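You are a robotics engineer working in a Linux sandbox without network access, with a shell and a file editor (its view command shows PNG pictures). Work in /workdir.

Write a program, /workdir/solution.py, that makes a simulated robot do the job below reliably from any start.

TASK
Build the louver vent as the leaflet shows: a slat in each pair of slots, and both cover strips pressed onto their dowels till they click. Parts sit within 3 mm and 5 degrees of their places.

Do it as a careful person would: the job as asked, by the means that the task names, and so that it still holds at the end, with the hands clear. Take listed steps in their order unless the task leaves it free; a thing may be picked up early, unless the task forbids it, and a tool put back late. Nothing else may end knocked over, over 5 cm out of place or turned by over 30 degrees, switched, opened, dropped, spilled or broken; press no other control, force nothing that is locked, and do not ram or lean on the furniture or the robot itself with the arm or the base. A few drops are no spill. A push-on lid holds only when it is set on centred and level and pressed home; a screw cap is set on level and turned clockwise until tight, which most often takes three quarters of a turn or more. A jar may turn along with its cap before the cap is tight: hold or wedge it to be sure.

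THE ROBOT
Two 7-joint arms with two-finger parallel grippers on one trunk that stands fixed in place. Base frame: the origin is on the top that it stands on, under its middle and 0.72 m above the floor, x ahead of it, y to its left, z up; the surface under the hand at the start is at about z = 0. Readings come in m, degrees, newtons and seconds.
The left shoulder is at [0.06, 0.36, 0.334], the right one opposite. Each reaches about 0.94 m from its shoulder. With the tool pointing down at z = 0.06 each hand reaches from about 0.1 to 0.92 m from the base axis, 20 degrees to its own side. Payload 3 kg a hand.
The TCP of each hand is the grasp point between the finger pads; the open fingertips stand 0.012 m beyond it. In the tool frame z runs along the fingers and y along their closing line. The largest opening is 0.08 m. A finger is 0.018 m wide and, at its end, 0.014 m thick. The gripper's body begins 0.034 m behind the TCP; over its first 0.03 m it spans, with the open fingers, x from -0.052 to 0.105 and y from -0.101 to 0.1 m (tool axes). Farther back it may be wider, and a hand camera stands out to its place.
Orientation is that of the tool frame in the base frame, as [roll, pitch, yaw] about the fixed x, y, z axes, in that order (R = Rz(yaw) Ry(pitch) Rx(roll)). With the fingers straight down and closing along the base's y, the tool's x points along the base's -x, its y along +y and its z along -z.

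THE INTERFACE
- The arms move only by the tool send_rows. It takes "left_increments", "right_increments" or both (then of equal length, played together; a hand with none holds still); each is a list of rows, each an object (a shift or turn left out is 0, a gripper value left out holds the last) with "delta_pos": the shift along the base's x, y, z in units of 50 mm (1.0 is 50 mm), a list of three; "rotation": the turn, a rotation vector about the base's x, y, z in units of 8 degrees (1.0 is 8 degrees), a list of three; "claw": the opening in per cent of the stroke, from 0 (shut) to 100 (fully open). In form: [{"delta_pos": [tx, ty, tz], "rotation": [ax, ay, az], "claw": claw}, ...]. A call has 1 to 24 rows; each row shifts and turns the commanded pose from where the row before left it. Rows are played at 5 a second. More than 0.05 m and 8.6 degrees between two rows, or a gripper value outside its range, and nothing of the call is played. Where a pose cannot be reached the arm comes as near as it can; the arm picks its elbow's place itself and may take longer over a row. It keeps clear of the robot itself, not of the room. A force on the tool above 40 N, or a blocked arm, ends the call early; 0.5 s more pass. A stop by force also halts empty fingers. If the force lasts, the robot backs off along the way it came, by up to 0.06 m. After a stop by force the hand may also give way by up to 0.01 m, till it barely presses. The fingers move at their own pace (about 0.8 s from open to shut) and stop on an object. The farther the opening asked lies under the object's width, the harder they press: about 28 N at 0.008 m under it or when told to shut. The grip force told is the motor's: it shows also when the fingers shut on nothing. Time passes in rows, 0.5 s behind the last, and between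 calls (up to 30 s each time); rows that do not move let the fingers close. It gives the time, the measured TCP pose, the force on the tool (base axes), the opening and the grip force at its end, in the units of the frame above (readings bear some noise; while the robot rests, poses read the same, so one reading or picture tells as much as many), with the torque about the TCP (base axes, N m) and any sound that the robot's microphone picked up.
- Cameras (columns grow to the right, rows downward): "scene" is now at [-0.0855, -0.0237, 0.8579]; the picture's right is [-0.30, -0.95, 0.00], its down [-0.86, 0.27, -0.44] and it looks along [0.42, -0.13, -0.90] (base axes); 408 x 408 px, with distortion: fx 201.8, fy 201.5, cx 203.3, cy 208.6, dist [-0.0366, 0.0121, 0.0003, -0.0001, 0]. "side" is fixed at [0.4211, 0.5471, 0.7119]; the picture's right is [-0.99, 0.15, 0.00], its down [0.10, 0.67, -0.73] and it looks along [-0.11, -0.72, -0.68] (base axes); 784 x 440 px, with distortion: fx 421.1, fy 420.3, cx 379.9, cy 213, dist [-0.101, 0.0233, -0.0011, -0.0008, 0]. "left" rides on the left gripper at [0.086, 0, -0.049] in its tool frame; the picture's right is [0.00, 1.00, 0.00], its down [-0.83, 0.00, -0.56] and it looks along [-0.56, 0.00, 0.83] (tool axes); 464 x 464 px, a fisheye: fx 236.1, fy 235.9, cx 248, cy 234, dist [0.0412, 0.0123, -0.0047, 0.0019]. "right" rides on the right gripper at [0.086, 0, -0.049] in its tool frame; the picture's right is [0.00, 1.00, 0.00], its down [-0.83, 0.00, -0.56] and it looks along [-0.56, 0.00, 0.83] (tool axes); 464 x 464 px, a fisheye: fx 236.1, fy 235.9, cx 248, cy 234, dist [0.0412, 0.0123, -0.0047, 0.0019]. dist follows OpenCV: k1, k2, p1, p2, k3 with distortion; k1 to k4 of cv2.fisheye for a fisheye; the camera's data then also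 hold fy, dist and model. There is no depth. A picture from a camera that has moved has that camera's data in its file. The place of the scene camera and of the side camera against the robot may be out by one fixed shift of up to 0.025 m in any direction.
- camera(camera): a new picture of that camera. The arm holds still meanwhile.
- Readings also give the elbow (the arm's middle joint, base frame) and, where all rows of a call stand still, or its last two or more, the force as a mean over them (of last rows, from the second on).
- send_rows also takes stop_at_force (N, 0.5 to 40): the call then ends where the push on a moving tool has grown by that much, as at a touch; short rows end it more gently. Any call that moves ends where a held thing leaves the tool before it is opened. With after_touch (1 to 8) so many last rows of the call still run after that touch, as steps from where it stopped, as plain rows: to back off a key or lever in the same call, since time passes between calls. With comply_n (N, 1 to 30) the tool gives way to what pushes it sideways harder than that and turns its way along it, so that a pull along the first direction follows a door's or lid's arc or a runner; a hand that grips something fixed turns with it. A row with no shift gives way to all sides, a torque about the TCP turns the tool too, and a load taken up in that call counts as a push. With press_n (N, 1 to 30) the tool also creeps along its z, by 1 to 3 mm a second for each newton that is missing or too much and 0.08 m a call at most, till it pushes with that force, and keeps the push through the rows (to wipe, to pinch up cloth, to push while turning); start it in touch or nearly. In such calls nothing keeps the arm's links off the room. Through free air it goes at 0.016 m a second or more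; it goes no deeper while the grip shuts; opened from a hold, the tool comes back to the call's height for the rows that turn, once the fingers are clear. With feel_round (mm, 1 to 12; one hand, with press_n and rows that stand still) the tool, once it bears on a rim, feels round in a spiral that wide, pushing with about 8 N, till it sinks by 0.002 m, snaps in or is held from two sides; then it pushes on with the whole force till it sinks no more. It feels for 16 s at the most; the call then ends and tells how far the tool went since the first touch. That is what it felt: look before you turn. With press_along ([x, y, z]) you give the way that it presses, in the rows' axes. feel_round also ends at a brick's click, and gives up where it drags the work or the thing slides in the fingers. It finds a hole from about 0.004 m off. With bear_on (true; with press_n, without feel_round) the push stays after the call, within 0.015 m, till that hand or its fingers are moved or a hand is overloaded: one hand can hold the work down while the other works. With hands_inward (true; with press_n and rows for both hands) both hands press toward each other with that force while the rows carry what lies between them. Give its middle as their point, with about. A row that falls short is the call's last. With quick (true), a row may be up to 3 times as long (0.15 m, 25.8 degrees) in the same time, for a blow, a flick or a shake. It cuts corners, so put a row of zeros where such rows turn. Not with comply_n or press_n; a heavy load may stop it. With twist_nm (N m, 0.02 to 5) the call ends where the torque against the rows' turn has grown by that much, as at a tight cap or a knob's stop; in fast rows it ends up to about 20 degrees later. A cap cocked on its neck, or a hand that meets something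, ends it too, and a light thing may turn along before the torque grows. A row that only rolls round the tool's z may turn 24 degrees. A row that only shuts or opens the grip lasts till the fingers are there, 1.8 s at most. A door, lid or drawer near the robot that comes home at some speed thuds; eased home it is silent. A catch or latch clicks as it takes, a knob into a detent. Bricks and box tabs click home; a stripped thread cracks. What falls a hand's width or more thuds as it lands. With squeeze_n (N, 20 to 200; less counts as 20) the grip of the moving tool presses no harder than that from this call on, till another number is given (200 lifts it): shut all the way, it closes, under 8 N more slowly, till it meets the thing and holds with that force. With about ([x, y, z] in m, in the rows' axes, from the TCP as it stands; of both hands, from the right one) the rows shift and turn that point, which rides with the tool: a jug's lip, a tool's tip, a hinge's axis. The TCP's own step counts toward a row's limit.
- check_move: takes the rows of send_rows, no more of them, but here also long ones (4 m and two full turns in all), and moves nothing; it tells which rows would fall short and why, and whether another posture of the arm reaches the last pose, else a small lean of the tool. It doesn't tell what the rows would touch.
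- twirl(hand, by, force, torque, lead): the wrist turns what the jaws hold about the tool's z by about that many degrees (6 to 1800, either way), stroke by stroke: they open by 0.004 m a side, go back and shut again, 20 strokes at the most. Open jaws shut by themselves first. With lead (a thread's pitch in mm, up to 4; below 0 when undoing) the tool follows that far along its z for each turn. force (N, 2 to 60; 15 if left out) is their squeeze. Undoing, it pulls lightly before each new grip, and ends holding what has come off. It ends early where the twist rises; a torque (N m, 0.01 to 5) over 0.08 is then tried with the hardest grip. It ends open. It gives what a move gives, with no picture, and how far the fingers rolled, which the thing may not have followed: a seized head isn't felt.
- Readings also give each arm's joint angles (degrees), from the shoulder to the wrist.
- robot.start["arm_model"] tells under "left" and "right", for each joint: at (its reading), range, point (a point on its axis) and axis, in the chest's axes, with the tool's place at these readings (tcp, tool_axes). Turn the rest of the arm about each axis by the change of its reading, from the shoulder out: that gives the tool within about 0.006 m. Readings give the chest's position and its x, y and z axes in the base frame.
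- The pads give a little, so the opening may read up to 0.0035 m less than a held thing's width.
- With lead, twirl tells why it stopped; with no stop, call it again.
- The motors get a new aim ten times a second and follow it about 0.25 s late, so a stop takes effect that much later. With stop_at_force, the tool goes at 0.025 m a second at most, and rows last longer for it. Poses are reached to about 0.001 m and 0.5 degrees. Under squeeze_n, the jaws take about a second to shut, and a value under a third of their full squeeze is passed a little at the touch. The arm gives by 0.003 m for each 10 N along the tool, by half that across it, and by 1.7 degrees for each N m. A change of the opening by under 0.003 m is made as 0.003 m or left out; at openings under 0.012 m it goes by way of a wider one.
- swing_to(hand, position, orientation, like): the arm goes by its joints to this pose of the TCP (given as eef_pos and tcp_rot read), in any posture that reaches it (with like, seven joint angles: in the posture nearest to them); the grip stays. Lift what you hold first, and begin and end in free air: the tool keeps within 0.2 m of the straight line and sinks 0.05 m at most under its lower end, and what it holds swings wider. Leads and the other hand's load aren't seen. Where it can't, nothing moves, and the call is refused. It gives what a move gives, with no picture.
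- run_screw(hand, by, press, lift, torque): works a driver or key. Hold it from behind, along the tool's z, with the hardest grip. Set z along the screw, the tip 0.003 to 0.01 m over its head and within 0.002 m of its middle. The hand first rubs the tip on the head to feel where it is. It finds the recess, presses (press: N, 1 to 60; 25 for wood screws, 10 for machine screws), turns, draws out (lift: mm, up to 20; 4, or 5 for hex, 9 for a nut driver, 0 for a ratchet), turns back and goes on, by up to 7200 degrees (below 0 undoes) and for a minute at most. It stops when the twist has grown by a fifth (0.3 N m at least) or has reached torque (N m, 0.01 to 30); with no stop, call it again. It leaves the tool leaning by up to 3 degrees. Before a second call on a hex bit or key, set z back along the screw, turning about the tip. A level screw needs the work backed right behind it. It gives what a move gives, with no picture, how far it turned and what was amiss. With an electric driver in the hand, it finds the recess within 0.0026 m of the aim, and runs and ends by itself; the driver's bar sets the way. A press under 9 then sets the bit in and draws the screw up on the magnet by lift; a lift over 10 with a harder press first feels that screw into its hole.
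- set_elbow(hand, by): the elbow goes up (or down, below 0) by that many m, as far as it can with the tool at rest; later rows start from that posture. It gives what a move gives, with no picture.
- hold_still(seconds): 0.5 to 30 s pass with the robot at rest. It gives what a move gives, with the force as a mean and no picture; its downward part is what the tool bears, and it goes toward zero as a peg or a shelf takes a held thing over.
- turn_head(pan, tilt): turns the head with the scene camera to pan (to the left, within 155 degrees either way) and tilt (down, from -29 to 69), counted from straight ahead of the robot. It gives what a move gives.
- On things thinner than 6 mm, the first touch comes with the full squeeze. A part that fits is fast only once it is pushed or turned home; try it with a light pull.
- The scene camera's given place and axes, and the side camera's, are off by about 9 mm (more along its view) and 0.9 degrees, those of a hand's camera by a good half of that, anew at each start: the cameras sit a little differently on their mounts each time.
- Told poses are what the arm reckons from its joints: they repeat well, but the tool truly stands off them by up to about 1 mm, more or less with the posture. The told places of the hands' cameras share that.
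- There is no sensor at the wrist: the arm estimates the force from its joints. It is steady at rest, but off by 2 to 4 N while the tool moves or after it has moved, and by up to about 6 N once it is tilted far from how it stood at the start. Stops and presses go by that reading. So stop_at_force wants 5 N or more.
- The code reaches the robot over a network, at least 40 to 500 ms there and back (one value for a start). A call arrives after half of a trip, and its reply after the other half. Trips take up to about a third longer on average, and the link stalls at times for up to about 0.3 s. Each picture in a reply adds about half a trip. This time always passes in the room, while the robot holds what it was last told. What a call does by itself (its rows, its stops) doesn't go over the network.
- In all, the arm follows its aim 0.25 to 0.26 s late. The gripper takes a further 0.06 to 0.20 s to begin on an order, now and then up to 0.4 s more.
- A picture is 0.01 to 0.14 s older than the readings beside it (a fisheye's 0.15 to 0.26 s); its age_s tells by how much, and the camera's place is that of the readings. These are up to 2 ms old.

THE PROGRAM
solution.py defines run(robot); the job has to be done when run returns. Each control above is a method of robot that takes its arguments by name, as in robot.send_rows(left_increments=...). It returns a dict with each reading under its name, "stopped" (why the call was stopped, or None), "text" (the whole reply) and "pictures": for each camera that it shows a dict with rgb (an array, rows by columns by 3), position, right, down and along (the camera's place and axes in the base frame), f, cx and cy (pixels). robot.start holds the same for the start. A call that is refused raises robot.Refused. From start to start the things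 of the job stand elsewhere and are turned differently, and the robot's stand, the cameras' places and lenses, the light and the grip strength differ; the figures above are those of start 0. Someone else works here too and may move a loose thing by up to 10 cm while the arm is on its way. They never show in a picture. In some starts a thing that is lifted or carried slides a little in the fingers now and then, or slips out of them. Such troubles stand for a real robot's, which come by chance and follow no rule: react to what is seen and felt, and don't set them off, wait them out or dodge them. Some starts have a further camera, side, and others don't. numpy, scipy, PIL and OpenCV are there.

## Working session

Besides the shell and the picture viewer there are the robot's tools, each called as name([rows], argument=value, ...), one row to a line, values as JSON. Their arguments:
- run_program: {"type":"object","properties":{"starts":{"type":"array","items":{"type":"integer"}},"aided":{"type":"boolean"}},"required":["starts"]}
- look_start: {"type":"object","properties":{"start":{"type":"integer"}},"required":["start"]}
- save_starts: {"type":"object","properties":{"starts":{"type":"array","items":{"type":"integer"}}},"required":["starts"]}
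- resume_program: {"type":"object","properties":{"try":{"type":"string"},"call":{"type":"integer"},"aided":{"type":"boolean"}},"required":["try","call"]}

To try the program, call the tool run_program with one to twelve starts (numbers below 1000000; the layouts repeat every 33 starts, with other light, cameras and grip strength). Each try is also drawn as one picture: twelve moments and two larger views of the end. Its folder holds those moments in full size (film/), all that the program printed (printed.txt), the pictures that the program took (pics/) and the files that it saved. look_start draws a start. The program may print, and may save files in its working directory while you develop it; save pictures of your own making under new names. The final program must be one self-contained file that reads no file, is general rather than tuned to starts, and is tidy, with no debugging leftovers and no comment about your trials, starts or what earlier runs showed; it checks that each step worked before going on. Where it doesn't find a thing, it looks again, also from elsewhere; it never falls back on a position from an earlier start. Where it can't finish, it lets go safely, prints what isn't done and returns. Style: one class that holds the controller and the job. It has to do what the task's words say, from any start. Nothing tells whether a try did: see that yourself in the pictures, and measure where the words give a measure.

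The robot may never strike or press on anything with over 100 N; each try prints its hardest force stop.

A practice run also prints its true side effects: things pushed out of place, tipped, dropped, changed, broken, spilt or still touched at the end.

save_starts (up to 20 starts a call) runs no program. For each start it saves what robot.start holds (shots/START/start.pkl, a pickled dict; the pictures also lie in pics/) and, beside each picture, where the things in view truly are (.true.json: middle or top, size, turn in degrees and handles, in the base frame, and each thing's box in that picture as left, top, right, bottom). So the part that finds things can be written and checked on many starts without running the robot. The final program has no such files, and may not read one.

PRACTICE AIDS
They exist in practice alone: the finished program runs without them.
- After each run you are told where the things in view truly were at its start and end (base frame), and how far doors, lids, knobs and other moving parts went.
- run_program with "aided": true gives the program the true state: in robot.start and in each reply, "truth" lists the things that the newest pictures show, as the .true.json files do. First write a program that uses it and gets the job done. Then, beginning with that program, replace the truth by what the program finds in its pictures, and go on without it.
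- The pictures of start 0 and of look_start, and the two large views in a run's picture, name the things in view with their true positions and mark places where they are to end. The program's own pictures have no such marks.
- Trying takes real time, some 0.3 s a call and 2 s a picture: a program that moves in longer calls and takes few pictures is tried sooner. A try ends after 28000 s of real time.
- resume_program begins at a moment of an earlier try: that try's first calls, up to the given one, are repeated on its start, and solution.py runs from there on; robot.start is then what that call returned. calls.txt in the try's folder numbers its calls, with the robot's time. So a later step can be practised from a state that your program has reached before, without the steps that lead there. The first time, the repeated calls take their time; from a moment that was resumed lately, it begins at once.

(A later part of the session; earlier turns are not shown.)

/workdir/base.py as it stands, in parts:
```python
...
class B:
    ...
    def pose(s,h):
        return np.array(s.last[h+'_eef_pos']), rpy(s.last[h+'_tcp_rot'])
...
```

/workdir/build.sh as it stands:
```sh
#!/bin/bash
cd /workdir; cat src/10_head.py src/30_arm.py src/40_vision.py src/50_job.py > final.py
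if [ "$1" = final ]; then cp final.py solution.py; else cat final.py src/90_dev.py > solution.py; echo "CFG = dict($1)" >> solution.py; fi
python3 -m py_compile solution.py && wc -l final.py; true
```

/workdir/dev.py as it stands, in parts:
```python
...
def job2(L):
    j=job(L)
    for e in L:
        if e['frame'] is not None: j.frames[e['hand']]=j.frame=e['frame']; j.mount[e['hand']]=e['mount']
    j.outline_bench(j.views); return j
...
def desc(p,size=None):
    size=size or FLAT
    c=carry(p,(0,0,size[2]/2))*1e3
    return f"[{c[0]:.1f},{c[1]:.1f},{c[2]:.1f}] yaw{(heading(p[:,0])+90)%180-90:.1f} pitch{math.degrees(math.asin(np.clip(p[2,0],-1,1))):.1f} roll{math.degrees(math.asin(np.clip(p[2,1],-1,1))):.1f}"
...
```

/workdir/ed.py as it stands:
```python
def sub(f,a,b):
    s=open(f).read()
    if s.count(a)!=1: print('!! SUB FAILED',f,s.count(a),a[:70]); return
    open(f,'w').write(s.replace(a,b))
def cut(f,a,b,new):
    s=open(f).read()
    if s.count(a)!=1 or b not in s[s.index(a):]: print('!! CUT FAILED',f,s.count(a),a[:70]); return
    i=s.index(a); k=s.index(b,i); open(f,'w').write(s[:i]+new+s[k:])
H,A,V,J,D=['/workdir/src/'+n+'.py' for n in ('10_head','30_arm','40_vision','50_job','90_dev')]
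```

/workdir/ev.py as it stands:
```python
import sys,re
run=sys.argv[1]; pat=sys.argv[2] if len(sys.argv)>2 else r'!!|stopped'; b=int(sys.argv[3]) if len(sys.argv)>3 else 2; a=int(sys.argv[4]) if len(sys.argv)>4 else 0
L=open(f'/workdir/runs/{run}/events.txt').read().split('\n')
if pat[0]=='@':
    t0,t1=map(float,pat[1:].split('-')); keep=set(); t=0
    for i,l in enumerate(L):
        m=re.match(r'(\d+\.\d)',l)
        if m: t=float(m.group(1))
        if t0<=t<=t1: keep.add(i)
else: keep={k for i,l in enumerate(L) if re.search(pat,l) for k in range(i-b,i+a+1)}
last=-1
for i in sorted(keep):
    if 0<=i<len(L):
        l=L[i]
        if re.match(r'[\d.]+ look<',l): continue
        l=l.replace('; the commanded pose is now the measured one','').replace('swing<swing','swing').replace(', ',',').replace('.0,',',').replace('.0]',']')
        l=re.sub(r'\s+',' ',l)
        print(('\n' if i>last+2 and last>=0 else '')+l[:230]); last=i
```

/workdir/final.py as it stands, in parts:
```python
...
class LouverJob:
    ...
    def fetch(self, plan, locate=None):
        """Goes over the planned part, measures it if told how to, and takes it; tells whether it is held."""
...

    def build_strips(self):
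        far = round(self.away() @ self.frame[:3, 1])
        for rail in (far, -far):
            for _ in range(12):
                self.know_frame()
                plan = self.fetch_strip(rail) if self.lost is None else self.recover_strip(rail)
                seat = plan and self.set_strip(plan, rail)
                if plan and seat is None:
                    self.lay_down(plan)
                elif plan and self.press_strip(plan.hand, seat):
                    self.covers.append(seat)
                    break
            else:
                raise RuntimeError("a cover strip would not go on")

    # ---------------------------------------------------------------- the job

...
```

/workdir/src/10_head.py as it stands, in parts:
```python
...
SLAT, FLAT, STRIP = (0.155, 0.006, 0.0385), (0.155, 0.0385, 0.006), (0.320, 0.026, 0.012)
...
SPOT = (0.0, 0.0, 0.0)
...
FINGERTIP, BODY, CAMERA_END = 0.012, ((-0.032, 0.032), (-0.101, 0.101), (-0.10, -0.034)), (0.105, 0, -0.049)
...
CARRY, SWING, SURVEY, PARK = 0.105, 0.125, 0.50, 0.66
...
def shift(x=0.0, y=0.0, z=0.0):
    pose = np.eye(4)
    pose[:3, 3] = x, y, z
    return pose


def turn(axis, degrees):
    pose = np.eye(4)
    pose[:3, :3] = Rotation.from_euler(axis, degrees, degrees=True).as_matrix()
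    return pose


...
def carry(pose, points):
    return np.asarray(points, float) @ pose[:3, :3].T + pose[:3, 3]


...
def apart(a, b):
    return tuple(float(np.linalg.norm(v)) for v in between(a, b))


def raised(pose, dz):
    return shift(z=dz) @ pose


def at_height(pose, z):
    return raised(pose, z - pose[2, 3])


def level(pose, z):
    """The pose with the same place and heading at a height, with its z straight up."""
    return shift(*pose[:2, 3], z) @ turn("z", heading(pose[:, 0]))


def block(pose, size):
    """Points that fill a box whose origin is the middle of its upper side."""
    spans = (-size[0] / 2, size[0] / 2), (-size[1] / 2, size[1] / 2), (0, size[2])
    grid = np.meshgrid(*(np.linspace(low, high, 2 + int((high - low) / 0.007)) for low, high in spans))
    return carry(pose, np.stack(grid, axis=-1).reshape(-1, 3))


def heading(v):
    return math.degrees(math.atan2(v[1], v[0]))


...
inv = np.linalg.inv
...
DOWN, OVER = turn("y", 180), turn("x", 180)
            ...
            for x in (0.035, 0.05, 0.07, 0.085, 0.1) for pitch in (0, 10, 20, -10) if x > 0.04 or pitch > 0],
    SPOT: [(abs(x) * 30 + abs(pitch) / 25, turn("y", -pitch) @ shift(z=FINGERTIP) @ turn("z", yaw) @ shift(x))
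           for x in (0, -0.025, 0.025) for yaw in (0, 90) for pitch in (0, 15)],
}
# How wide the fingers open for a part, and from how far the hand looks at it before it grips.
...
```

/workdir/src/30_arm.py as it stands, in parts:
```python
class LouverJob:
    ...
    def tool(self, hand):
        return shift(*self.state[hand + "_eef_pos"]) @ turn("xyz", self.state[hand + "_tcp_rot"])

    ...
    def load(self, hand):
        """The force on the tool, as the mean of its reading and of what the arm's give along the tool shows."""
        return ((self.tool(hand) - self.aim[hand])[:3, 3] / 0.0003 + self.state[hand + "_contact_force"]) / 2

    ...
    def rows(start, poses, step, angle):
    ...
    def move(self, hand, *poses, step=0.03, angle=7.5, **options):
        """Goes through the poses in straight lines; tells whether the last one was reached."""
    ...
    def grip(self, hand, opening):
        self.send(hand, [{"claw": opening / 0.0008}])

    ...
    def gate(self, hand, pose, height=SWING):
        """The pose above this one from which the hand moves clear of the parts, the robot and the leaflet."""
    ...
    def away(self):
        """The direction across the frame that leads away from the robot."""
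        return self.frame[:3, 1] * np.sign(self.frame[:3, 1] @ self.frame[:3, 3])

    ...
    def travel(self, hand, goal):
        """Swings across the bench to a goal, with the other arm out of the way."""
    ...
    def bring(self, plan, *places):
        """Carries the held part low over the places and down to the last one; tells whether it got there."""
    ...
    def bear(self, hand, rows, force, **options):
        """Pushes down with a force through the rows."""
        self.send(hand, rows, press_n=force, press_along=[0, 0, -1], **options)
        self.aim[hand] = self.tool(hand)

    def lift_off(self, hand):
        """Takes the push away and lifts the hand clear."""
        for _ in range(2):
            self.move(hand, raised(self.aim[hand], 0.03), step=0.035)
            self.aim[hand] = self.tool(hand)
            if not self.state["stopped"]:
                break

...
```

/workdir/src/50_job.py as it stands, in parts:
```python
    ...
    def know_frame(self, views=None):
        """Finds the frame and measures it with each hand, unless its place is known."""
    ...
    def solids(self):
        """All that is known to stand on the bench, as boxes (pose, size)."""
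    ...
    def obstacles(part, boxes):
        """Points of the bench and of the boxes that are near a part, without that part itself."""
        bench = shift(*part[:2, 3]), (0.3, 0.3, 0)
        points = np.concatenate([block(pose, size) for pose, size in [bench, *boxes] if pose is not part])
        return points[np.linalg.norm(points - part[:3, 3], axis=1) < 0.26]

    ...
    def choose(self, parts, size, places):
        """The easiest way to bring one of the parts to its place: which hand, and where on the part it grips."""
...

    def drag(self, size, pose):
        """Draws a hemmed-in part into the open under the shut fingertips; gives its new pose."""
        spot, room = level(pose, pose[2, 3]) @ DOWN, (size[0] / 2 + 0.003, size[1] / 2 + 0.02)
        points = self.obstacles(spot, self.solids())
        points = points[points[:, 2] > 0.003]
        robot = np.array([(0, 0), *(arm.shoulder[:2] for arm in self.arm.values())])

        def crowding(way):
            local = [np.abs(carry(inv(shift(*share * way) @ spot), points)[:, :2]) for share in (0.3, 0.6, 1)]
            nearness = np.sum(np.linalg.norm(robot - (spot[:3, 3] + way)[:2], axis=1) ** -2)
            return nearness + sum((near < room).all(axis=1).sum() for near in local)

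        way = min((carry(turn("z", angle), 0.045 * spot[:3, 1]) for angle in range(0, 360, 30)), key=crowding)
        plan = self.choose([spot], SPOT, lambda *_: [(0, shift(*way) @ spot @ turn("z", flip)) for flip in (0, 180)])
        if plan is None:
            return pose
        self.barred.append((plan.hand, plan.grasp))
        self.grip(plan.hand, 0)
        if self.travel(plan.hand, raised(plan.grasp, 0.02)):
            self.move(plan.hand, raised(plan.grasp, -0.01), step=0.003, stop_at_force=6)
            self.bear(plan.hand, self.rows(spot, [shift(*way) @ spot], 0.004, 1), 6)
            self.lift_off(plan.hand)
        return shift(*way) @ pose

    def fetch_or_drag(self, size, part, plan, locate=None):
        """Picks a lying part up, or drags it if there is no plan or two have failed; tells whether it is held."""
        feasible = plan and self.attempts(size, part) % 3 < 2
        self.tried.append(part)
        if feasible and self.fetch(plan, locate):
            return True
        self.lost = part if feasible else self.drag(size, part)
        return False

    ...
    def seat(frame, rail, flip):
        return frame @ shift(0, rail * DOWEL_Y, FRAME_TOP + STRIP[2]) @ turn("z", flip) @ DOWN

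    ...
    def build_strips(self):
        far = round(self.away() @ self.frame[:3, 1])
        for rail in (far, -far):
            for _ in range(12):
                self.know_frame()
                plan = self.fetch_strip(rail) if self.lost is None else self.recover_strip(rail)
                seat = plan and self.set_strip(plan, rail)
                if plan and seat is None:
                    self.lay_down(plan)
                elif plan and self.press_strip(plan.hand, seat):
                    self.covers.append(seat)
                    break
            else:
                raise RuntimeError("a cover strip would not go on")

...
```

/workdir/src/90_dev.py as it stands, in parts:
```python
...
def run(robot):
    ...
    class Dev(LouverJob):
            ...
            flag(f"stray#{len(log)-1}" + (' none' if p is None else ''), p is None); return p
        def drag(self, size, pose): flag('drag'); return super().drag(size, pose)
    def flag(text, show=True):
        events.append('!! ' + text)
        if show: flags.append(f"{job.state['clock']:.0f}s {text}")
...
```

```bash
cd /workdir && python3 - <<'E'
from ed import *
sub(H,"""    SPOT: [(abs(x) * 30 + abs(pitch) / 25, turn("y", -pitch) @ shift(z=FINGERTIP) @ turn("z", yaw) @ shift(x))
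           for x in (0, -0.025, 0.025) for yaw in (0, 90) for pitch in (0, 15)],
""","""    SPOT: [(pitch / 25, turn("y", -pitch) @ shift(z=FINGERTIP) @ turn("z", yaw)) for yaw in (0, 90) for pitch in (0, 15)],
""")
cut(J,"    def drag(self","    def fetch_or_drag",'''    def drag(self, size, pose):
        """Draws a hemmed-in part into the open under the shut fingertips; gives its new pose."""
        middle, room = level(pose, pose[2, 3]) @ DOWN, (size[0] / 2 + 0.003, size[1] / 2 + 0.02)
        points = self.obstacles(middle, self.solids())
        points = points[points[:, 2] > 0.003]
        robot = np.array([(0, 0), *(arm.shoulder[:2] for arm in self.arm.values())])

        def crowding(way):
            local = [np.abs(carry(inv(shift(*share * way) @ middle), points)[:, :2]) for share in (0.3, 0.6, 1)]
            nearness = np.sum(np.linalg.norm(robot - (middle[:3, 3] + way)[:2], axis=1) ** -2)
            return nearness + sum((near < room).all(axis=1).sum() for near in local)

        def ends(_, spot):
            off_middle = apart(spot, middle)[0] / size[0]
            return [(5 * off_middle, shift(*way) @ spot @ turn("z", flip)) for flip in (0, 180)]

        way = min((carry(turn("z", angle), 0.045 * middle[:3, 1]) for angle in range(0, 360, 30)), key=crowding)
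        plan = self.choose([middle @ shift(share * size[0]) for share in (0, -0.16, 0.16, -0.4, 0.4)], SPOT, ends)
        if plan is None:
            return pose
        self.barred.append((plan.hand, plan.grasp))
        self.grip(plan.hand, 0)
        if self.travel(plan.hand, raised(plan.grasp, 0.02)):
            self.move(plan.hand, raised(plan.grasp, -0.01), step=0.003, stop_at_force=6)
            self.bear(plan.hand, self.rows(middle, [shift(*way) @ middle], 0.004, 1), 6)
            self.lift_off(plan.hand)
        return shift(*way) @ pose

''')
sub(J,"for _ in range(12):\n                self.know_frame()","for _ in range(20):\n                self.know_frame()")
E
grep -n "def drag" -A3 src/50_job.py; grep -n "def fetch_or_drag" -B3 -A2 src/50_job.py
cat > q64.py <<'E'
from dev import *
L=load('050_start147'); j=job2(L); j.empty=[]; j.grooves=L[-1]['world']['grooves']; j.slats=[]
rnd=np.random.default_rng(0); far=round(j.away()@j.frame[:3,1]); j.covers=[j.seat(j.frame,far,0)]
im=np.full((520,1300,3),255,np.uint8); P=lambda p:(int(650-p[1]*1600),int(470-p[0]*1600))
ch=j.choose; got=[]
def spy(*a): r=ch(*a); got.append(r); return None
n=0
while n<150:
    s=shift(rnd.uniform(0.06,0.17),rnd.uniform(-0.16,0.16),0.012)@turn('z',90+rnd.uniform(-30,30))@DOWN
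    pts=block(s,STRIP)
    if np.hypot(pts[:,0],pts[:,1]).min()<0.056 or any(np.linalg.norm(pts[:,:2]-a.shoulder[:2],axis=1).min()<0.1 for a in j.arm.values()): continue
    n+=1; j.strips=[s]; j.choose=ch
    p=j.choose(j.strips,STRIP,functools.partial(j.strip_places,-far)); c=(0,170,0)
    if p:
        hov=raised(p.grasp,0.06); g=j.gate(p.hand,hov)
        if apart(g,at_height(hov,SWING))[0]<1e-6 and np.hypot(*hov[:2,3])<0.2: c=(255,0,255)
    else:
        j.strips=[]; j.choose=spy; j.drag(STRIP,s); d=got[-1]; c=(0,0,255) if d else (255,0,0)
    if c!=(0,170,0): print(desc(s,STRIP)[:30],c, '' if p or not d else (d.hand,np.round(d.grasp[:2,3]*1e3),round(d.cost,1)))
    cv2.line(im,P(carry(s,(-.015,0,0))),P(carry(s,(.015,0,0))),c,2)
cv2.circle(im,P((0,0)),48,(0,0,0),1); cv2.imwrite('/tmp/p.png',im[...,::-1])
E
time python3 q64.py
```

```text
425:    def drag(self, size, pose):
426-        """Draws a hemmed-in part into the open under the shut fingertips; gives its new pose."""
427-        middle, room = level(pose, pose[2, 3]) @ DOWN, (size[0] / 2 + 0.003, size[1] / 2 + 0.02)
428-        points = self.obstacles(middle, self.solids())
450-            self.lift_off(plan.hand)
451-        return shift(*way) @ pose
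452-
453:    def fetch_or_drag(self, size, part, plan, locate=None):
454-        """Picks a lying part up, or drags it if there is no plan or two have failed; tells whether it is held."""
455-        feasible = plan and self.attempts(size, part) % 3 < 2
[104.5,-96.5,6.0] yaw65.4 pitc (0, 0, 255) ('left', array([105., -96.]), np.float64(0.7))
real	0m14.019s
user	0m14.137s
sys	0m0.076s
```

```bash
cd /workdir && python3 - <<'E'
from ed import *
sub(D,"        def drag(self, size, pose): flag","""        def build_strips(self):
            for k in range(len(self.strips) if CFG.get('post') else 0):
                strip = min((s for s in self.strips if s[0, 3] > 0.14), key=lambda s: s[0, 3], default=None)
                for _ in range(40 if strip is not None and k == 0 else 0):
                    t = shift(rnd.uniform(0.07, 0.115), rnd.uniform(-0.14, 0.14), 0.012) @ turn('z', 90 + rnd.uniform(-25, 25)) @ DOWN
                    pts = block(t, STRIP)
                    if np.hypot(pts[:, 0], pts[:, 1]).min() < 0.06 or any(np.linalg.norm(pts[:, :2] - a.shoulder[:2], axis=1).min() < 0.11 for a in self.arm.values()): continue
                    plan = self.choose([strip], STRIP, lambda *_: [(0, t @ turn('z', f)) for f in (0, 180)])
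                    if plan and self.fetch(plan, self.locate_strip):
                        h = plan.hand; goal = plan.place @ inv(plan.grip); gate = self.gate(h, goal, CARRY)
                        ok = self.bring(plan, gate @ plan.grip) and self.move(h, at_height(goal, CARRY), raised(goal, 0.02))
                        self.move(h, raised(goal, -0.003), step=0.004, stop_at_force=7); self.grip(h, 0.034); self.lift_off(h)
                        flag(f"laid {ok} {np.round((self.tool(h) @ plan.grip)[:2, 3], 3)} {heading(t[:, 0]):.0f}"); self.strips = []
                        break
            super().build_strips()
        def drag(self, size, pose): flag""")
E
./build.sh 'limit=1200,skip=1,post=1'; python3 lint.py
```

```text
1482 final.py
unknown attrs set() unused methods {'run', '__init__'}
unused top [] long 1
```

run_program(starts=[147,114,112,103,127,148,160,120])

```text
start 147: the program ran to its end; ended at 360 s after 214 calls; force stops 3, the hardest at 40 N; side effects: none; picture: runs/052_start147/film.png
truly, at the start (base frame, m): louver slat middle [0.33, 0.429, 0.031], turned -124.0 degrees; louver slat middle [0.308, 0.395, 0.031], turned -124.0 degrees; louver slat middle [0.286, 0.362, 0.031], turned -124.0 degrees; louver slat middle [0.264, 0.329, 0.031], turned -124.0 degrees; louver slat middle [0.419, -0.268, 0.031], turned -67.0 degrees; louver slat middle [0.435, -0.305, 0.031], turned -67.0 degrees; louver slat middle [0.451, -0.341, 0.031], turned -67.0 degrees; louver slat middle [0.466, -0.378, 0.031], turned -67.0 degrees; louver slat middle [0.482, -0.415, 0.031], turned -67.0 degrees; cover strip middle [0.126, 0.116, 0.006], turned 106.0 degrees; cover strip middle [0.221, 0.047, 0.006], turned -89.0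 degrees; leaflet middle [0.635, 0.065, 0.133], turned -90.0 degrees; slat stand middle [0.451, -0.341, 0.012], turned 23.0 degrees; folding rule middle [0.68, -0.45, 0.017], turned -80.0 degrees; louver frame middle [0.395, 0.02, 0.023], turned -90.0 degrees
truly, at the end (base frame, m): louver slat middle [0.33, 0.429, 0.031], turned -124.0 degrees; louver slat middle [0.308, 0.395, 0.031], turned -124.0 degrees; louver slat middle [0.286, 0.362, 0.031], turned -124.0 degrees; louver slat middle [0.264, 0.329, 0.031], turned -124.0 degrees; louver slat middle [0.419, -0.268, 0.031], turned -67.0 degrees; louver slat middle [0.435, -0.305, 0.031], turned -67.0 degrees; louver slat middle [0.451, -0.341, 0.031], turned -67.0 degrees; louver slat middle [0.466, -0.378, 0.031], turned -67.0 degrees; louver slat middle [0.482, -0.415, 0.031], turned -67.0 degrees; cover strip middle [0.312, 0.02, 0.042], turned 90.0 degrees; cover strip middle [0.478, 0.02, 0.042], turned 90.0 degrees
empty [] covers 2 forced 0 98s laid True [0.092 0.021] -74; 175s drag; 192s HIT bear<drag<fetch_or_drag; 202s drag; 216s HIT bear<drag<fetch_or_drag; 240s drag; 262s HIT bear<drag<fetch_or_drag

start 114: the program ran to its end; ended at 451 s after 283 calls; force stops 1, the hardest at 40 N; side effects: none; picture: runs/052_start114/film.png
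truly, at the start (base frame, m): louver slat middle [0.33, 0.429, 0.031], turned -124.0 degrees; louver slat middle [0.308, 0.395, 0.031], turned -124.0 degrees; louver slat middle [0.286, 0.362, 0.031], turned -124.0 degrees; louver slat middle [0.264, 0.329, 0.031], turned -124.0 degrees; louver slat middle [0.419, -0.268, 0.031], turned -67.0 degrees; louver slat middle [0.435, -0.305, 0.031], turned -67.0 degrees; louver slat middle [0.45, -0.341, 0.031], turned -67.0 degrees; louver slat middle [0.466, -0.378, 0.031], turned -67.0 degrees; louver slat middle [0.482, -0.415, 0.031], turned -67.0 degrees; cover strip middle [0.126, 0.116, 0.006], turned 106.0 degrees; cover strip middle [0.221, 0.047, 0.006], turned -89.0 degrees; leaflet middle [0.635, 0.065, 0.133], turned -90.0 degrees; slat stand middle [0.45, -0.341, 0.012], turned 23.0 degrees; folding rule middle [0.68, -0.45, 0.017], turned -80.0 degrees; louver frame middle [0.395, 0.02, 0.023], turned -90.0 degrees
truly, at the end (base frame, m): louver slat middle [0.33, 0.429, 0.031], turned -124.0 degrees; louver slat middle [0.308, 0.395, 0.031], turned -124.0 degrees; louver slat middle [0.286, 0.362, 0.031], turned -124.0 degrees; louver slat middle [0.264, 0.329, 0.031], turned -124.0 degrees; louver slat middle [0.419, -0.268, 0.031], turned -67.0 degrees; louver slat middle [0.435, -0.305, 0.031], turned -67.0 degrees; louver slat middle [0.45, -0.341, 0.031], turned -67.0 degrees; louver slat middle [0.466, -0.378, 0.031], turned -67.0 degrees; louver slat middle [0.482, -0.415, 0.031], turned -67.0 degrees; cover strip middle [0.312, 0.02, 0.042], turned 90.0 degrees; cover strip middle [0.478, 0.02, 0.042], turned -90.0 degrees
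empty [] covers 2 forced 0 93s laid True [0.095 0.022] -103; 114s locate_strip x; 135s locate_strip x; 182s take x; 242s SLIP; 245s take x; 334s drag; 348s HIT bear<drag<fetch_or_drag

start 112: the program ran to its end; ended at 218 s after 136 calls; force stops 0; side effects: none; picture: runs/052_start112/film.png
truly, at the start (base frame, m): louver slat middle [0.446, 0.392, 0.031], turned -123.0 degrees; louver slat middle [0.425, 0.358, 0.031], turned -123.0 degrees; louver slat middle [0.403, 0.325, 0.031], turned -123.0 degrees; louver slat middle [0.381, 0.291, 0.031], turned -123.0 degrees; louver slat middle [0.365, -0.302, 0.031], turned -70.0 degrees; louver slat middle [0.379, -0.34, 0.031], turned -70.0 degrees; louver slat middle [0.392, -0.377, 0.031], turned -70.0 degrees; louver slat middle [0.406, -0.415, 0.031], turned -70.0 degrees; louver slat middle [0.419, -0.453, 0.031], turned -70.0 degrees; cover strip middle [0.102, 0.014, 0.006], turned 96.0 degrees; cover strip middle [0.232, 0.147, 0.006], turned -107.0 degrees; leaflet middle [0.693, 0.014, 0.133], turned -93.0 degrees; louver frame middle [0.445, -0.03, 0.023], turned -90.0 degrees; folding rule middle [0.73, -0.5, 0.017], turned -80.0 degrees; slat stand middle [0.392, -0.377, 0.012], turned 20.0 degrees; slat stand middle [0.414, 0.342, 0.012], turned -33.0 degrees
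truly, at the end (base frame, m): louver slat middle [0.446, 0.392, 0.031], turned -123.0 degrees; louver slat middle [0.425, 0.358, 0.031], turned -123.0 degrees; louver slat middle [0.403, 0.325, 0.031], turned -123.0 degrees; louver slat middle [0.381, 0.291, 0.031], turned -123.0 degrees; louver slat middle [0.365, -0.302, 0.031], turned -70.0 degrees; louver slat middle [0.379, -0.34, 0.031], turned -70.0 degrees; louver slat middle [0.392, -0.377, 0.031], turned -70.0 degrees; louver slat middle [0.406, -0.415, 0.031], turned -70.0 degrees; louver slat middle [0.419, -0.453, 0.031], turned -70.0 degrees; cover strip middle [0.362, -0.03, 0.042], turned -90.0 degrees; cover strip middle [0.528, -0.03, 0.042], turned -90.0 degrees
empty [] covers 2 forced 0 94s laid False [0.117 0.084] -65

start 103: the program ran to its end; ended at 340 s after 209 calls; force stops 0; side effects: none; picture: runs/052_start103/film.png
truly, at the start (base frame, m): louver slat middle [0.486, 0.457, 0.031], turned -90.0 degrees; louver slat middle [0.486, 0.417, 0.031], turned -90.0 degrees; louver slat middle [0.486, 0.377, 0.031], turned -90.0 degrees; louver slat middle [0.486, 0.337, 0.031], turned -90.0 degrees; louver slat middle [0.349, -0.263, 0.031], turned -116.0 degrees; louver slat middle [0.332, -0.299, 0.031], turned -116.0 degrees; louver slat middle [0.314, -0.335, 0.031], turned -116.0 degrees; louver slat middle [0.297, -0.371, 0.031], turned -116.0 degrees; louver slat middle [0.28, -0.407, 0.031], turned -116.0 degrees; cover strip middle [0.135, 0.073, 0.006], turned 68.0 degrees; cover strip middle [0.251, 0.025, 0.006], turned -93.0 degrees; leaflet middle [0.687, 0.097, 0.133], turned -87.0 degrees; slat stand middle [0.314, -0.335, 0.012], turned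 -26.0 degrees; slat stand middle [0.486, 0.397, 0.012], turned 0.0 degrees; folding rule middle [0.73, -0.45, 0.017], turned -80.0 degrees; spring clamp middle [0.751, 0.486, 0.012], turned -98.0 degrees
truly, at the end (base frame, m): louver slat middle [0.486, 0.457, 0.031], turned -90.0 degrees; louver slat middle [0.486, 0.417, 0.031], turned -90.0 degrees; louver slat middle [0.486, 0.377, 0.031], turned -90.0 degrees; louver slat middle [0.486, 0.337, 0.031], turned -90.0 degrees; louver slat middle [0.349, -0.263, 0.031], turned -116.0 degrees; louver slat middle [0.332, -0.299, 0.031], turned -116.0 degrees; louver slat middle [0.314, -0.335, 0.031], turned -116.0 degrees; louver slat middle [0.297, -0.371, 0.031], turned -116.0 degrees; louver slat middle [0.28, -0.407, 0.031], turned -116.0 degrees; cover strip middle [0.361, 0.021, 0.042], turned 90.0 degrees; cover strip middle [0.527, 0.021, 0.042], turned 90.0 degrees
empty [] covers 2 forced 0 91s laid True [0.08  0.042] -82; 111s locate_strip x; 144s SLIP; 146s take x; 270s locate_strip x

start 127: the program ran to its end; ended at 387 s after 273 calls; force stops 0; side effects: none; picture: runs/052_start127/film.png
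truly, at the start (base frame, m): louver slat middle [0.099, 0.158, 0.031], turned -46.0 degrees; louver slat middle [0.127, 0.129, 0.031], turned -46.0 degrees; louver slat middle [0.155, 0.1, 0.031], turned -46.0 degrees; louver slat middle [0.182, 0.071, 0.031], turned -46.0 degrees; louver slat middle [0.571, -0.313, 0.031], turned -18.0 degrees; louver slat middle [0.609, -0.326, 0.031], turned -18.0 degrees; louver slat middle [0.647, -0.338, 0.031], turned -18.0 degrees; louver slat middle [0.685, -0.35, 0.031], turned -18.0 degrees; louver slat middle [0.723, -0.363, 0.031], turned -18.0 degrees; cover strip middle [0.123, -0.194, 0.006], turned 166.0 degrees; cover strip middle [0.314, -0.194, 0.006], turned -47.0 degrees; leaflet middle [0.618, 0.09, 0.133], turned -44.0 degrees; louver frame middle [0.407, -0.06, 0.023], turned -45.0 degrees; slat stand middle [0.647, -0.338, 0.012], turned 72.0 degrees; folding rule middle [0.94, -0.191, 0.017], turned -35.0 degrees
truly, at the end (base frame, m): louver slat middle [0.099, 0.158, 0.031], turned -46.0 degrees; louver slat middle [0.127, 0.129, 0.031], turned -46.0 degrees; louver slat middle [0.155, 0.1, 0.031], turned -46.0 degrees; louver slat middle [0.182, 0.071, 0.031], turned -46.0 degrees; louver slat middle [0.571, -0.313, 0.031], turned -18.0 degrees; louver slat middle [0.609, -0.326, 0.031], turned -18.0 degrees; louver slat middle [0.647, -0.338, 0.031], turned -18.0 degrees; louver slat middle [0.685, -0.35, 0.031], turned -18.0 degrees; louver slat middle [0.723, -0.363, 0.031], turned -18.0 degrees; cover strip middle [0.465, -0.001, 0.042], turned 135.0 degrees; cover strip middle [0.348, -0.119, 0.042], turned -45.0 degrees
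empty [] covers 2 forced 0 70s take x; 76s locate_strip x; 88s locate_strip x; 94s locate_strip x; 103s locate_strip x; 108s locate_strip x; 114s locate_strip x; 124s locate_strip x

start 148: the program ran to its end; ended at 345 s after 211 calls; force stops 1, the hardest at 56 N; side effects: none; picture: runs/052_start148/film.png
truly, at the start (base frame, m): louver slat middle [0.333, 0.328, 0.031], turned -90.0 degrees; louver slat middle [0.333, 0.288, 0.031], turned -90.0 degrees; louver slat middle [0.332, 0.248, 0.031], turned -90.0 degrees; louver slat middle [0.332, 0.208, 0.031], turned -90.0 degrees; louver slat middle [0.478, -0.369, 0.031], turned -64.0 degrees; louver slat middle [0.496, -0.405, 0.031], turned -64.0 degrees; louver slat middle [0.514, -0.441, 0.031], turned -64.0 degrees; louver slat middle [0.531, -0.477, 0.031], turned -64.0 degrees; louver slat middle [0.549, -0.513, 0.031], turned -64.0 degrees; cover strip middle [0.234, -0.216, 0.006], turned 81.0 degrees; cover strip middle [0.079, -0.085, 0.006], turned 87.0 degrees; leaflet middle [0.704, -0.074, 0.133], turned -93.0 degrees; slat stand middle [0.514, -0.441, 0.012], turned 26.0 degrees; louver frame middle [0.445, -0.08, 0.023], turned -90.0 degrees
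truly, at the end (base frame, m): louver slat middle [0.333, 0.328, 0.031], turned -90.0 degrees; louver slat middle [0.333, 0.288, 0.031], turned -90.0 degrees; louver slat middle [0.332, 0.248, 0.031], turned -90.0 degrees; louver slat middle [0.332, 0.208, 0.031], turned -90.0 degrees; louver slat middle [0.478, -0.369, 0.031], turned -64.0 degrees; louver slat middle [0.496, -0.405, 0.031], turned -64.0 degrees; louver slat middle [0.514, -0.441, 0.031], turned -64.0 degrees; louver slat middle [0.531, -0.477, 0.031], turned -64.0 degrees; louver slat middle [0.549, -0.513, 0.031], turned -64.0 degrees; cover strip middle [0.528, -0.08, 0.042], turned -90.0 degrees; cover strip middle [0.362, -0.079, 0.042], turned -90.0 degrees
empty [] covers 2 forced 0 91s HIT move<sweep<<genexpr>; 91s sweep x; 95s laid False [ 0.242 -0.158] -100; 97s SLIP; 97s swing failed left [0.34 0.36 0.5 ]; 116s locate_strip x

start 160: the program ran to its end; ended at 546 s after 304 calls; force stops 5, the hardest at 40 N; side effects: none; picture: runs/052_start160/film.png
truly, at the start (base frame, m): louver slat middle [0.099, 0.158, 0.031], turned -46.0 degrees; louver slat middle [0.127, 0.129, 0.031], turned -46.0 degrees; louver slat middle [0.155, 0.1, 0.031], turned -46.0 degrees; louver slat middle [0.182, 0.071, 0.031], turned -46.0 degrees; louver slat middle [0.571, -0.313, 0.031], turned -18.0 degrees; louver slat middle [0.609, -0.326, 0.031], turned -18.0 degrees; louver slat middle [0.647, -0.338, 0.031], turned -18.0 degrees; louver slat middle [0.685, -0.35, 0.031], turned -18.0 degrees; louver slat middle [0.723, -0.363, 0.031], turned -18.0 degrees; cover strip middle [0.123, -0.194, 0.006], turned 166.0 degrees; cover strip middle [0.314, -0.194, 0.006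], turned -47.0 degrees; leaflet middle [0.618, 0.09, 0.133], turned -44.0 degrees; louver frame middle [0.407, -0.06, 0.023], turned -45.0 degrees; slat stand middle [0.647, -0.338, 0.012], turned 72.0 degrees
truly, at the end (base frame, m): louver slat middle [0.099, 0.158, 0.031], turned -46.0 degrees; louver slat middle [0.125, 0.13, 0.031], turned -46.0 degrees; louver slat middle [0.155, 0.1, 0.031], turned -47.0 degrees; louver slat middle [0.182, 0.071, 0.031], turned -46.0 degrees; louver slat middle [0.571, -0.313, 0.031], turned -18.0 degrees; louver slat middle [0.609, -0.326, 0.031], turned -18.0 degrees; louver slat middle [0.647, -0.338, 0.031], turned -18.0 degrees; louver slat middle [0.685, -0.35, 0.031], turned -18.0 degrees; louver slat middle [0.723, -0.363, 0.031], turned -18.0 degrees; cover strip middle [0.466, -0.001, 0.042], turned 135.0 degrees; cover strip middle [0.348, -0.119, 0.042], turned -45.0 degrees
empty [] covers 2 forced 0 94s HIT move<build_strips<run; 98s laid False [0.115 0.072] -95; 168s press_strip x; 256s HIT bear<set_strip<build_strips; 276s HIT bear<set_strip<build_strips; 279s HIT bear<set_strip<build_strips; 300s HIT bear<set_strip<build_strips; 425s drag

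start 120: the program ran to its end; ended at 385 s after 271 calls; force stops 0; side effects: none; picture: runs/052_start120/film.png
truly, at the start (base frame, m): louver slat middle [0.434, 0.395, 0.031], turned -74.0 degrees; louver slat middle [0.445, 0.357, 0.031], turned -74.0 degrees; louver slat middle [0.456, 0.318, 0.031], turned -74.0 degrees; louver slat middle [0.467, 0.28, 0.031], turned -74.0 degrees; louver slat middle [0.416, -0.32, 0.031], turned -77.0 degrees; louver slat middle [0.425, -0.359, 0.031], turned -77.0 degrees; louver slat middle [0.433, -0.398, 0.031], turned -77.0 degrees; louver slat middle [0.442, -0.437, 0.031], turned -77.0 degrees; louver slat middle [0.45, -0.476, 0.031], turned -77.0 degrees; cover strip middle [0.137, 0.027, 0.006], turned -103.0 degrees; cover strip middle [0.28, -0.056, 0.006], turned -93.0 degrees; leaflet middle [0.704, -0.002, 0.133], turned -91.0 degrees; slat stand middle [0.433, -0.398, 0.012], turned 13.0 degrees; louver frame middle [0.445, -0.03, 0.023], turned -90.0 degrees; slat stand middle [0.45, 0.338, 0.012], turned 16.0 degrees; folding rule middle [0.73, -0.5, 0.017], turned -80.0 degrees
truly, at the end (base frame, m): louver slat middle [0.434, 0.395, 0.031], turned -74.0 degrees; louver slat middle [0.445, 0.357, 0.031], turned -74.0 degrees; louver slat middle [0.456, 0.318, 0.031], turned -74.0 degrees; louver slat middle [0.467, 0.28, 0.031], turned -74.0 degrees; louver slat middle [0.416, -0.32, 0.031], turned -77.0 degrees; louver slat middle [0.425, -0.359, 0.031], turned -77.0 degrees; louver slat middle [0.433, -0.398, 0.031], turned -77.0 degrees; louver slat middle [0.442, -0.437, 0.031], turned -77.0 degrees; louver slat middle [0.45, -0.476, 0.031], turned -77.0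 degrees; cover strip middle [0.528, -0.03, 0.042], turned -90.0 degrees; cover strip middle [0.362, -0.03, 0.042], turned -90.0 degrees
empty [] covers 2 forced 0 64s locate_strip x; 80s locate_strip x; 89s locate_strip x; 102s locate_strip x; 110s locate_strip x; 119s locate_strip x; 131s locate_strip x; 144s locate_strip x
```

```bash
cd /workdir && python3 ev.py 052_start147 '<drag' 1 0 | cut -c1-175; python3 ev.py 052_start114 '<drag' 1 0 | cut -c1-175;  grep -h "bear<drag" runs/052_start147/events.txt | head -1; grep -n "send_rows" runs/052_start147/calls.txt | sed -n 88,100p | cut -c1-400
```

```text
!! drag
177.4 grip<drag<fetch_or_drag r [340.5,-360,659.9] [180,-20,-179.9] F=[-1.3,0.1,0.6] o=0.0 q=[1,-24,0,90,0,133,0] 
182.6 swing<park<travel l [339.7,360,660.3] [-179.9,-19.7,179.8] F=[2.7,1,-0.7] o=0.0 q=[1,-24,0,90,0,133,0] 
185.9 swing<travel<drag r [205.1,114.4,124.8] [-179.9,0.1,-73.9] F=[-0.5,-0.9,0.6] o=0.0 q=[74,12,-1,138,0,29,-34] 
188.0 move<travel<drag r [125.7,114.9,44.2] [180,0.1,-74] F=[-0.9,-0.5,0.3] o=0.0 q=[81,23,1,140,-1,17,-23] 
190.8 move<drag<fetch_or_drag r [125.3,115.6,24.2] [180,0.1,-74] F=[-1.6,0.6,0.7] o=0.0 q=[78,26,3,139,-6,15,-20] ["stopped in row 9 (right hand): the force on the tool change
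192.1 bear<drag<fetch_or_drag r [128.5,116,25.3] [180,0.1,-74] F=[-1.8,1.3,0.9] o=0.0 q=[77,26,4,139,-6,15,-20] ['stopped in row 3 (right hand): the force on the tool passed i
!! HIT bear<drag<fetch_or_drag
193.1 move<lift_off<drag r [128.2,115.8,53.7] [180,0.1,-73.9] F=[-0.8,-1.2,-0.6] o=0.0 q=[76,21,5,140,-5,18,-20] 

!! drag
204.8 grip<drag<fetch_or_drag r [340.4,-360.2,500] [-180,-20,-180] F=[-0.6,-0.8,0.5] o=0.0 q=[0,-35,0,125,0,110,0] 
206.9 swing<park<travel l [340.4,360.3,660.5] [-179.8,-19.8,179.8] F=[1,1.3,0.1] o=0.0 q=[0,-24,0,90,0,133,0] 
209.8 swing<travel<drag r [205.2,114.1,124.6] [-180,0,-164] F=[-1,0.2,0.4] o=0.0 q=[71,12,2,138,-1,30,58] 
211.8 move<travel<drag r [126.1,114.9,44] [-180,-0.1,-164] F=[-1.8,-0.7,0.4] o=0.0 q=[77,23,4,140,-5,17,70] 
214.3 move<drag<fetch_or_drag r [125.6,115,24.1] [-180,0,-164] F=[-0.5,-0.2,0.5] o=0.0 q=[78,26,3,139,-6,15,70] ["stopped in row 9 (right hand): the force on the tool changed 
215.6 bear<drag<fetch_or_drag r [129.8,116,24.2] [-180,-0.1,-164] F=[-0.7,-0.6,0.1] o=0.0 q=[77,26,3,139,-6,15,70] ['stopped in row 3 (right hand): the force on the tool passe
!! HIT bear<drag<fetch_or_drag
216.5 move<lift_off<drag r [130.1,115.4,54.2] [179.9,0,-164.1] F=[-1.4,-1,-0.3] o=0.0 q=[77,21,4,140,-5,19,69] 

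!! drag
248.7 grip<drag<fetch_or_drag r [229.2,17,159.8] [179.9,-20.1,-180] F=[-1.6,0.2,-0.3] o=0.0 q=[60,0,1,146,24,46,42] 
249.9 move<withdraw<travel r [249.4,16.4,159.5] [-180,-20.1,-179.9] F=[-2.1,0.4,0.1] o=0.0 q=[59,2,0,144,23,48,40] 
254.7 swing<travel<drag r [204.9,116.4,124.5] [-179.8,0,15.9] F=[-1,0,0.1] o=0.0 q=[68,12,5,138,-2,29,-122] 
256.7 move<travel<drag r [127.1,116.1,43.8] [-179.8,0.1,15.8] F=[-2.6,-1.2,0.1] o=0.0 q=[76,23,4,140,-6,17,-110] 
259.2 move<drag<fetch_or_drag r [126.9,116.6,24] [-179.8,0,15.9] F=[-1.4,-0.6,0.6] o=0.0 q=[77,26,4,139,-7,15,-109] ["stopped in row 9 (right hand): the force on the tool chan
262.5 bear<drag<fetch_or_drag r [165.3,127.2,24.2] [-179.9,0.2,15.8] F=[-1.1,-0.2,0.3] o=0.0 q=[72,28,5,135,-7,17,-113] ['stopped in row 12 (right hand): the force on the tool
!! HIT bear<drag<fetch_or_drag
263.6 move<lift_off<drag r [165.3,127.2,53.7] [-179.9,0.2,15.8] F=[-0.9,1.5,1.9] o=0.0 q=[71,23,6,137,-6,20,-114] 
!! drag
337.0 grip<drag<fetch_or_drag r [340.2,-359.8,500.1] [179.9,-20,180] F=[0.1,2.2,-0.7] o=0.0 q=[0,-35,0,125,0,110,0] 
338.8 swing<park<travel l [340.1,359.5,659.9] [-179.9,-19.8,179.9] F=[1.7,-1.4,-0.3] o=0.0 q=[0,-24,0,90,0,133,0] 
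341.8 swing<travel<drag r [205.6,114.6,124.9] [179.9,-0.1,-73.9] F=[-1.8,-0.3,-1.6] o=0.0 q=[74,12,-2,138,1,30,-34] 
343.7 move<travel<drag r [125.6,114.8,44.8] [179.9,0.1,-73.9] F=[-0.5,0.3,0.6] o=0.0 q=[79,23,2,140,-2,17,-22] 
346.1 move<drag<fetch_or_drag r [126,115.3,24.4] [179.9,0.1,-73.9] F=[-1,1.4,0.6] o=0.0 q=[81,26,1,139,-1,15,-24] ["stopped in row 9 (right hand): the force on the tool change
347.5 bear<drag<fetch_or_drag r [130,115.4,24.5] [179.9,0,-74] F=[-1.3,1.2,0.5] o=0.0 q=[81,26,1,139,-1,15,-24] ['stopped in row 3 (right hand): the force on the tool passed i
!! HIT bear<drag<fetch_or_drag
348.3 move<lift_off<drag r [129.7,115.4,53.9] [179.9,0.1,-73.9] F=[-0.9,1.9,-1.6] o=0.0 q=[80,21,1,140,-1,19,-24] 

!! drag
359.1 grip<drag<fetch_or_drag r [340.4,-359.8,500] [-179.9,-19.8,179.9] F=[0.1,2.2,-0.5] o=0.0 q=[0,-35,0,125,0,110,0] 
360.9 swing<park<travel l [340,360.2,660.4] [-179.9,-19.8,179.9] F=[0.3,-1.7,-0.5] o=0.0 q=[0,-24,0,90,0,133,0] 
363.8 swing<travel<drag r [205.1,114.7,124.4] [-179.7,-0.2,-164.1] F=[0.6,1.8,0.4] o=0.0 q=[71,12,2,138,-1,30,58] 
365.6 move<travel<drag r [125.5,115.2,43.9] [-179.8,0,-164.1] F=[-1.6,-0.5,1.3] o=0.0 q=[77,23,4,140,-5,18,70] 
368.2 move<drag<fetch_or_drag r [125.5,115.2,24.4] [-179.9,0,-164.1] F=[-1.9,1.6,1.6] o=0.0 q=[78,26,3,139,-6,15,70] ["stopped in row 10 (right hand): the force on the tool ch
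371.3 bear<drag<fetch_or_drag r [169.3,127.2,24.3] [-180,0,-164.1] F=[-3.1,0.2,5.5] o=0.0 q=[73,28,4,135,-6,17,66] 
372.4 move<lift_off<drag r [168.8,127,51.8] [-179.8,0,-164.1] F=[-1.8,1.7,-2.9] o=0.0 q=[73,24,4,136,-5,20,65] 
192.1 bear<drag<fetch_or_drag r [128.5, 116.0, 25.3] [180.0, 0.1, -74.0] F=[-1.8, 1.3, 0.9] o=0.0 q=[77, 26, 4, 139, -6, 15, -20] ['stopped in row 3 (right hand): the force on the tool passed its limit at 40 N (the readings are from after the stop); the commanded pose is now the measured one']
136:136 227.6 s send_rows
137:137 228.6 s send_rows
139:139 230.3 s send_rows
141:141 233.7 s send_rows
142:142 234.6 s send_rows
144:144 236.7 s send_rows
146:146 239.3 s send_rows
147:147 240.3 s send_rows
149:149 248.7 s send_rows
150:150 249.9 s send_rows
152:152 256.7 s send_rows
153:153 259.2 s send_rows
154:154 262.5 s send_rows
```

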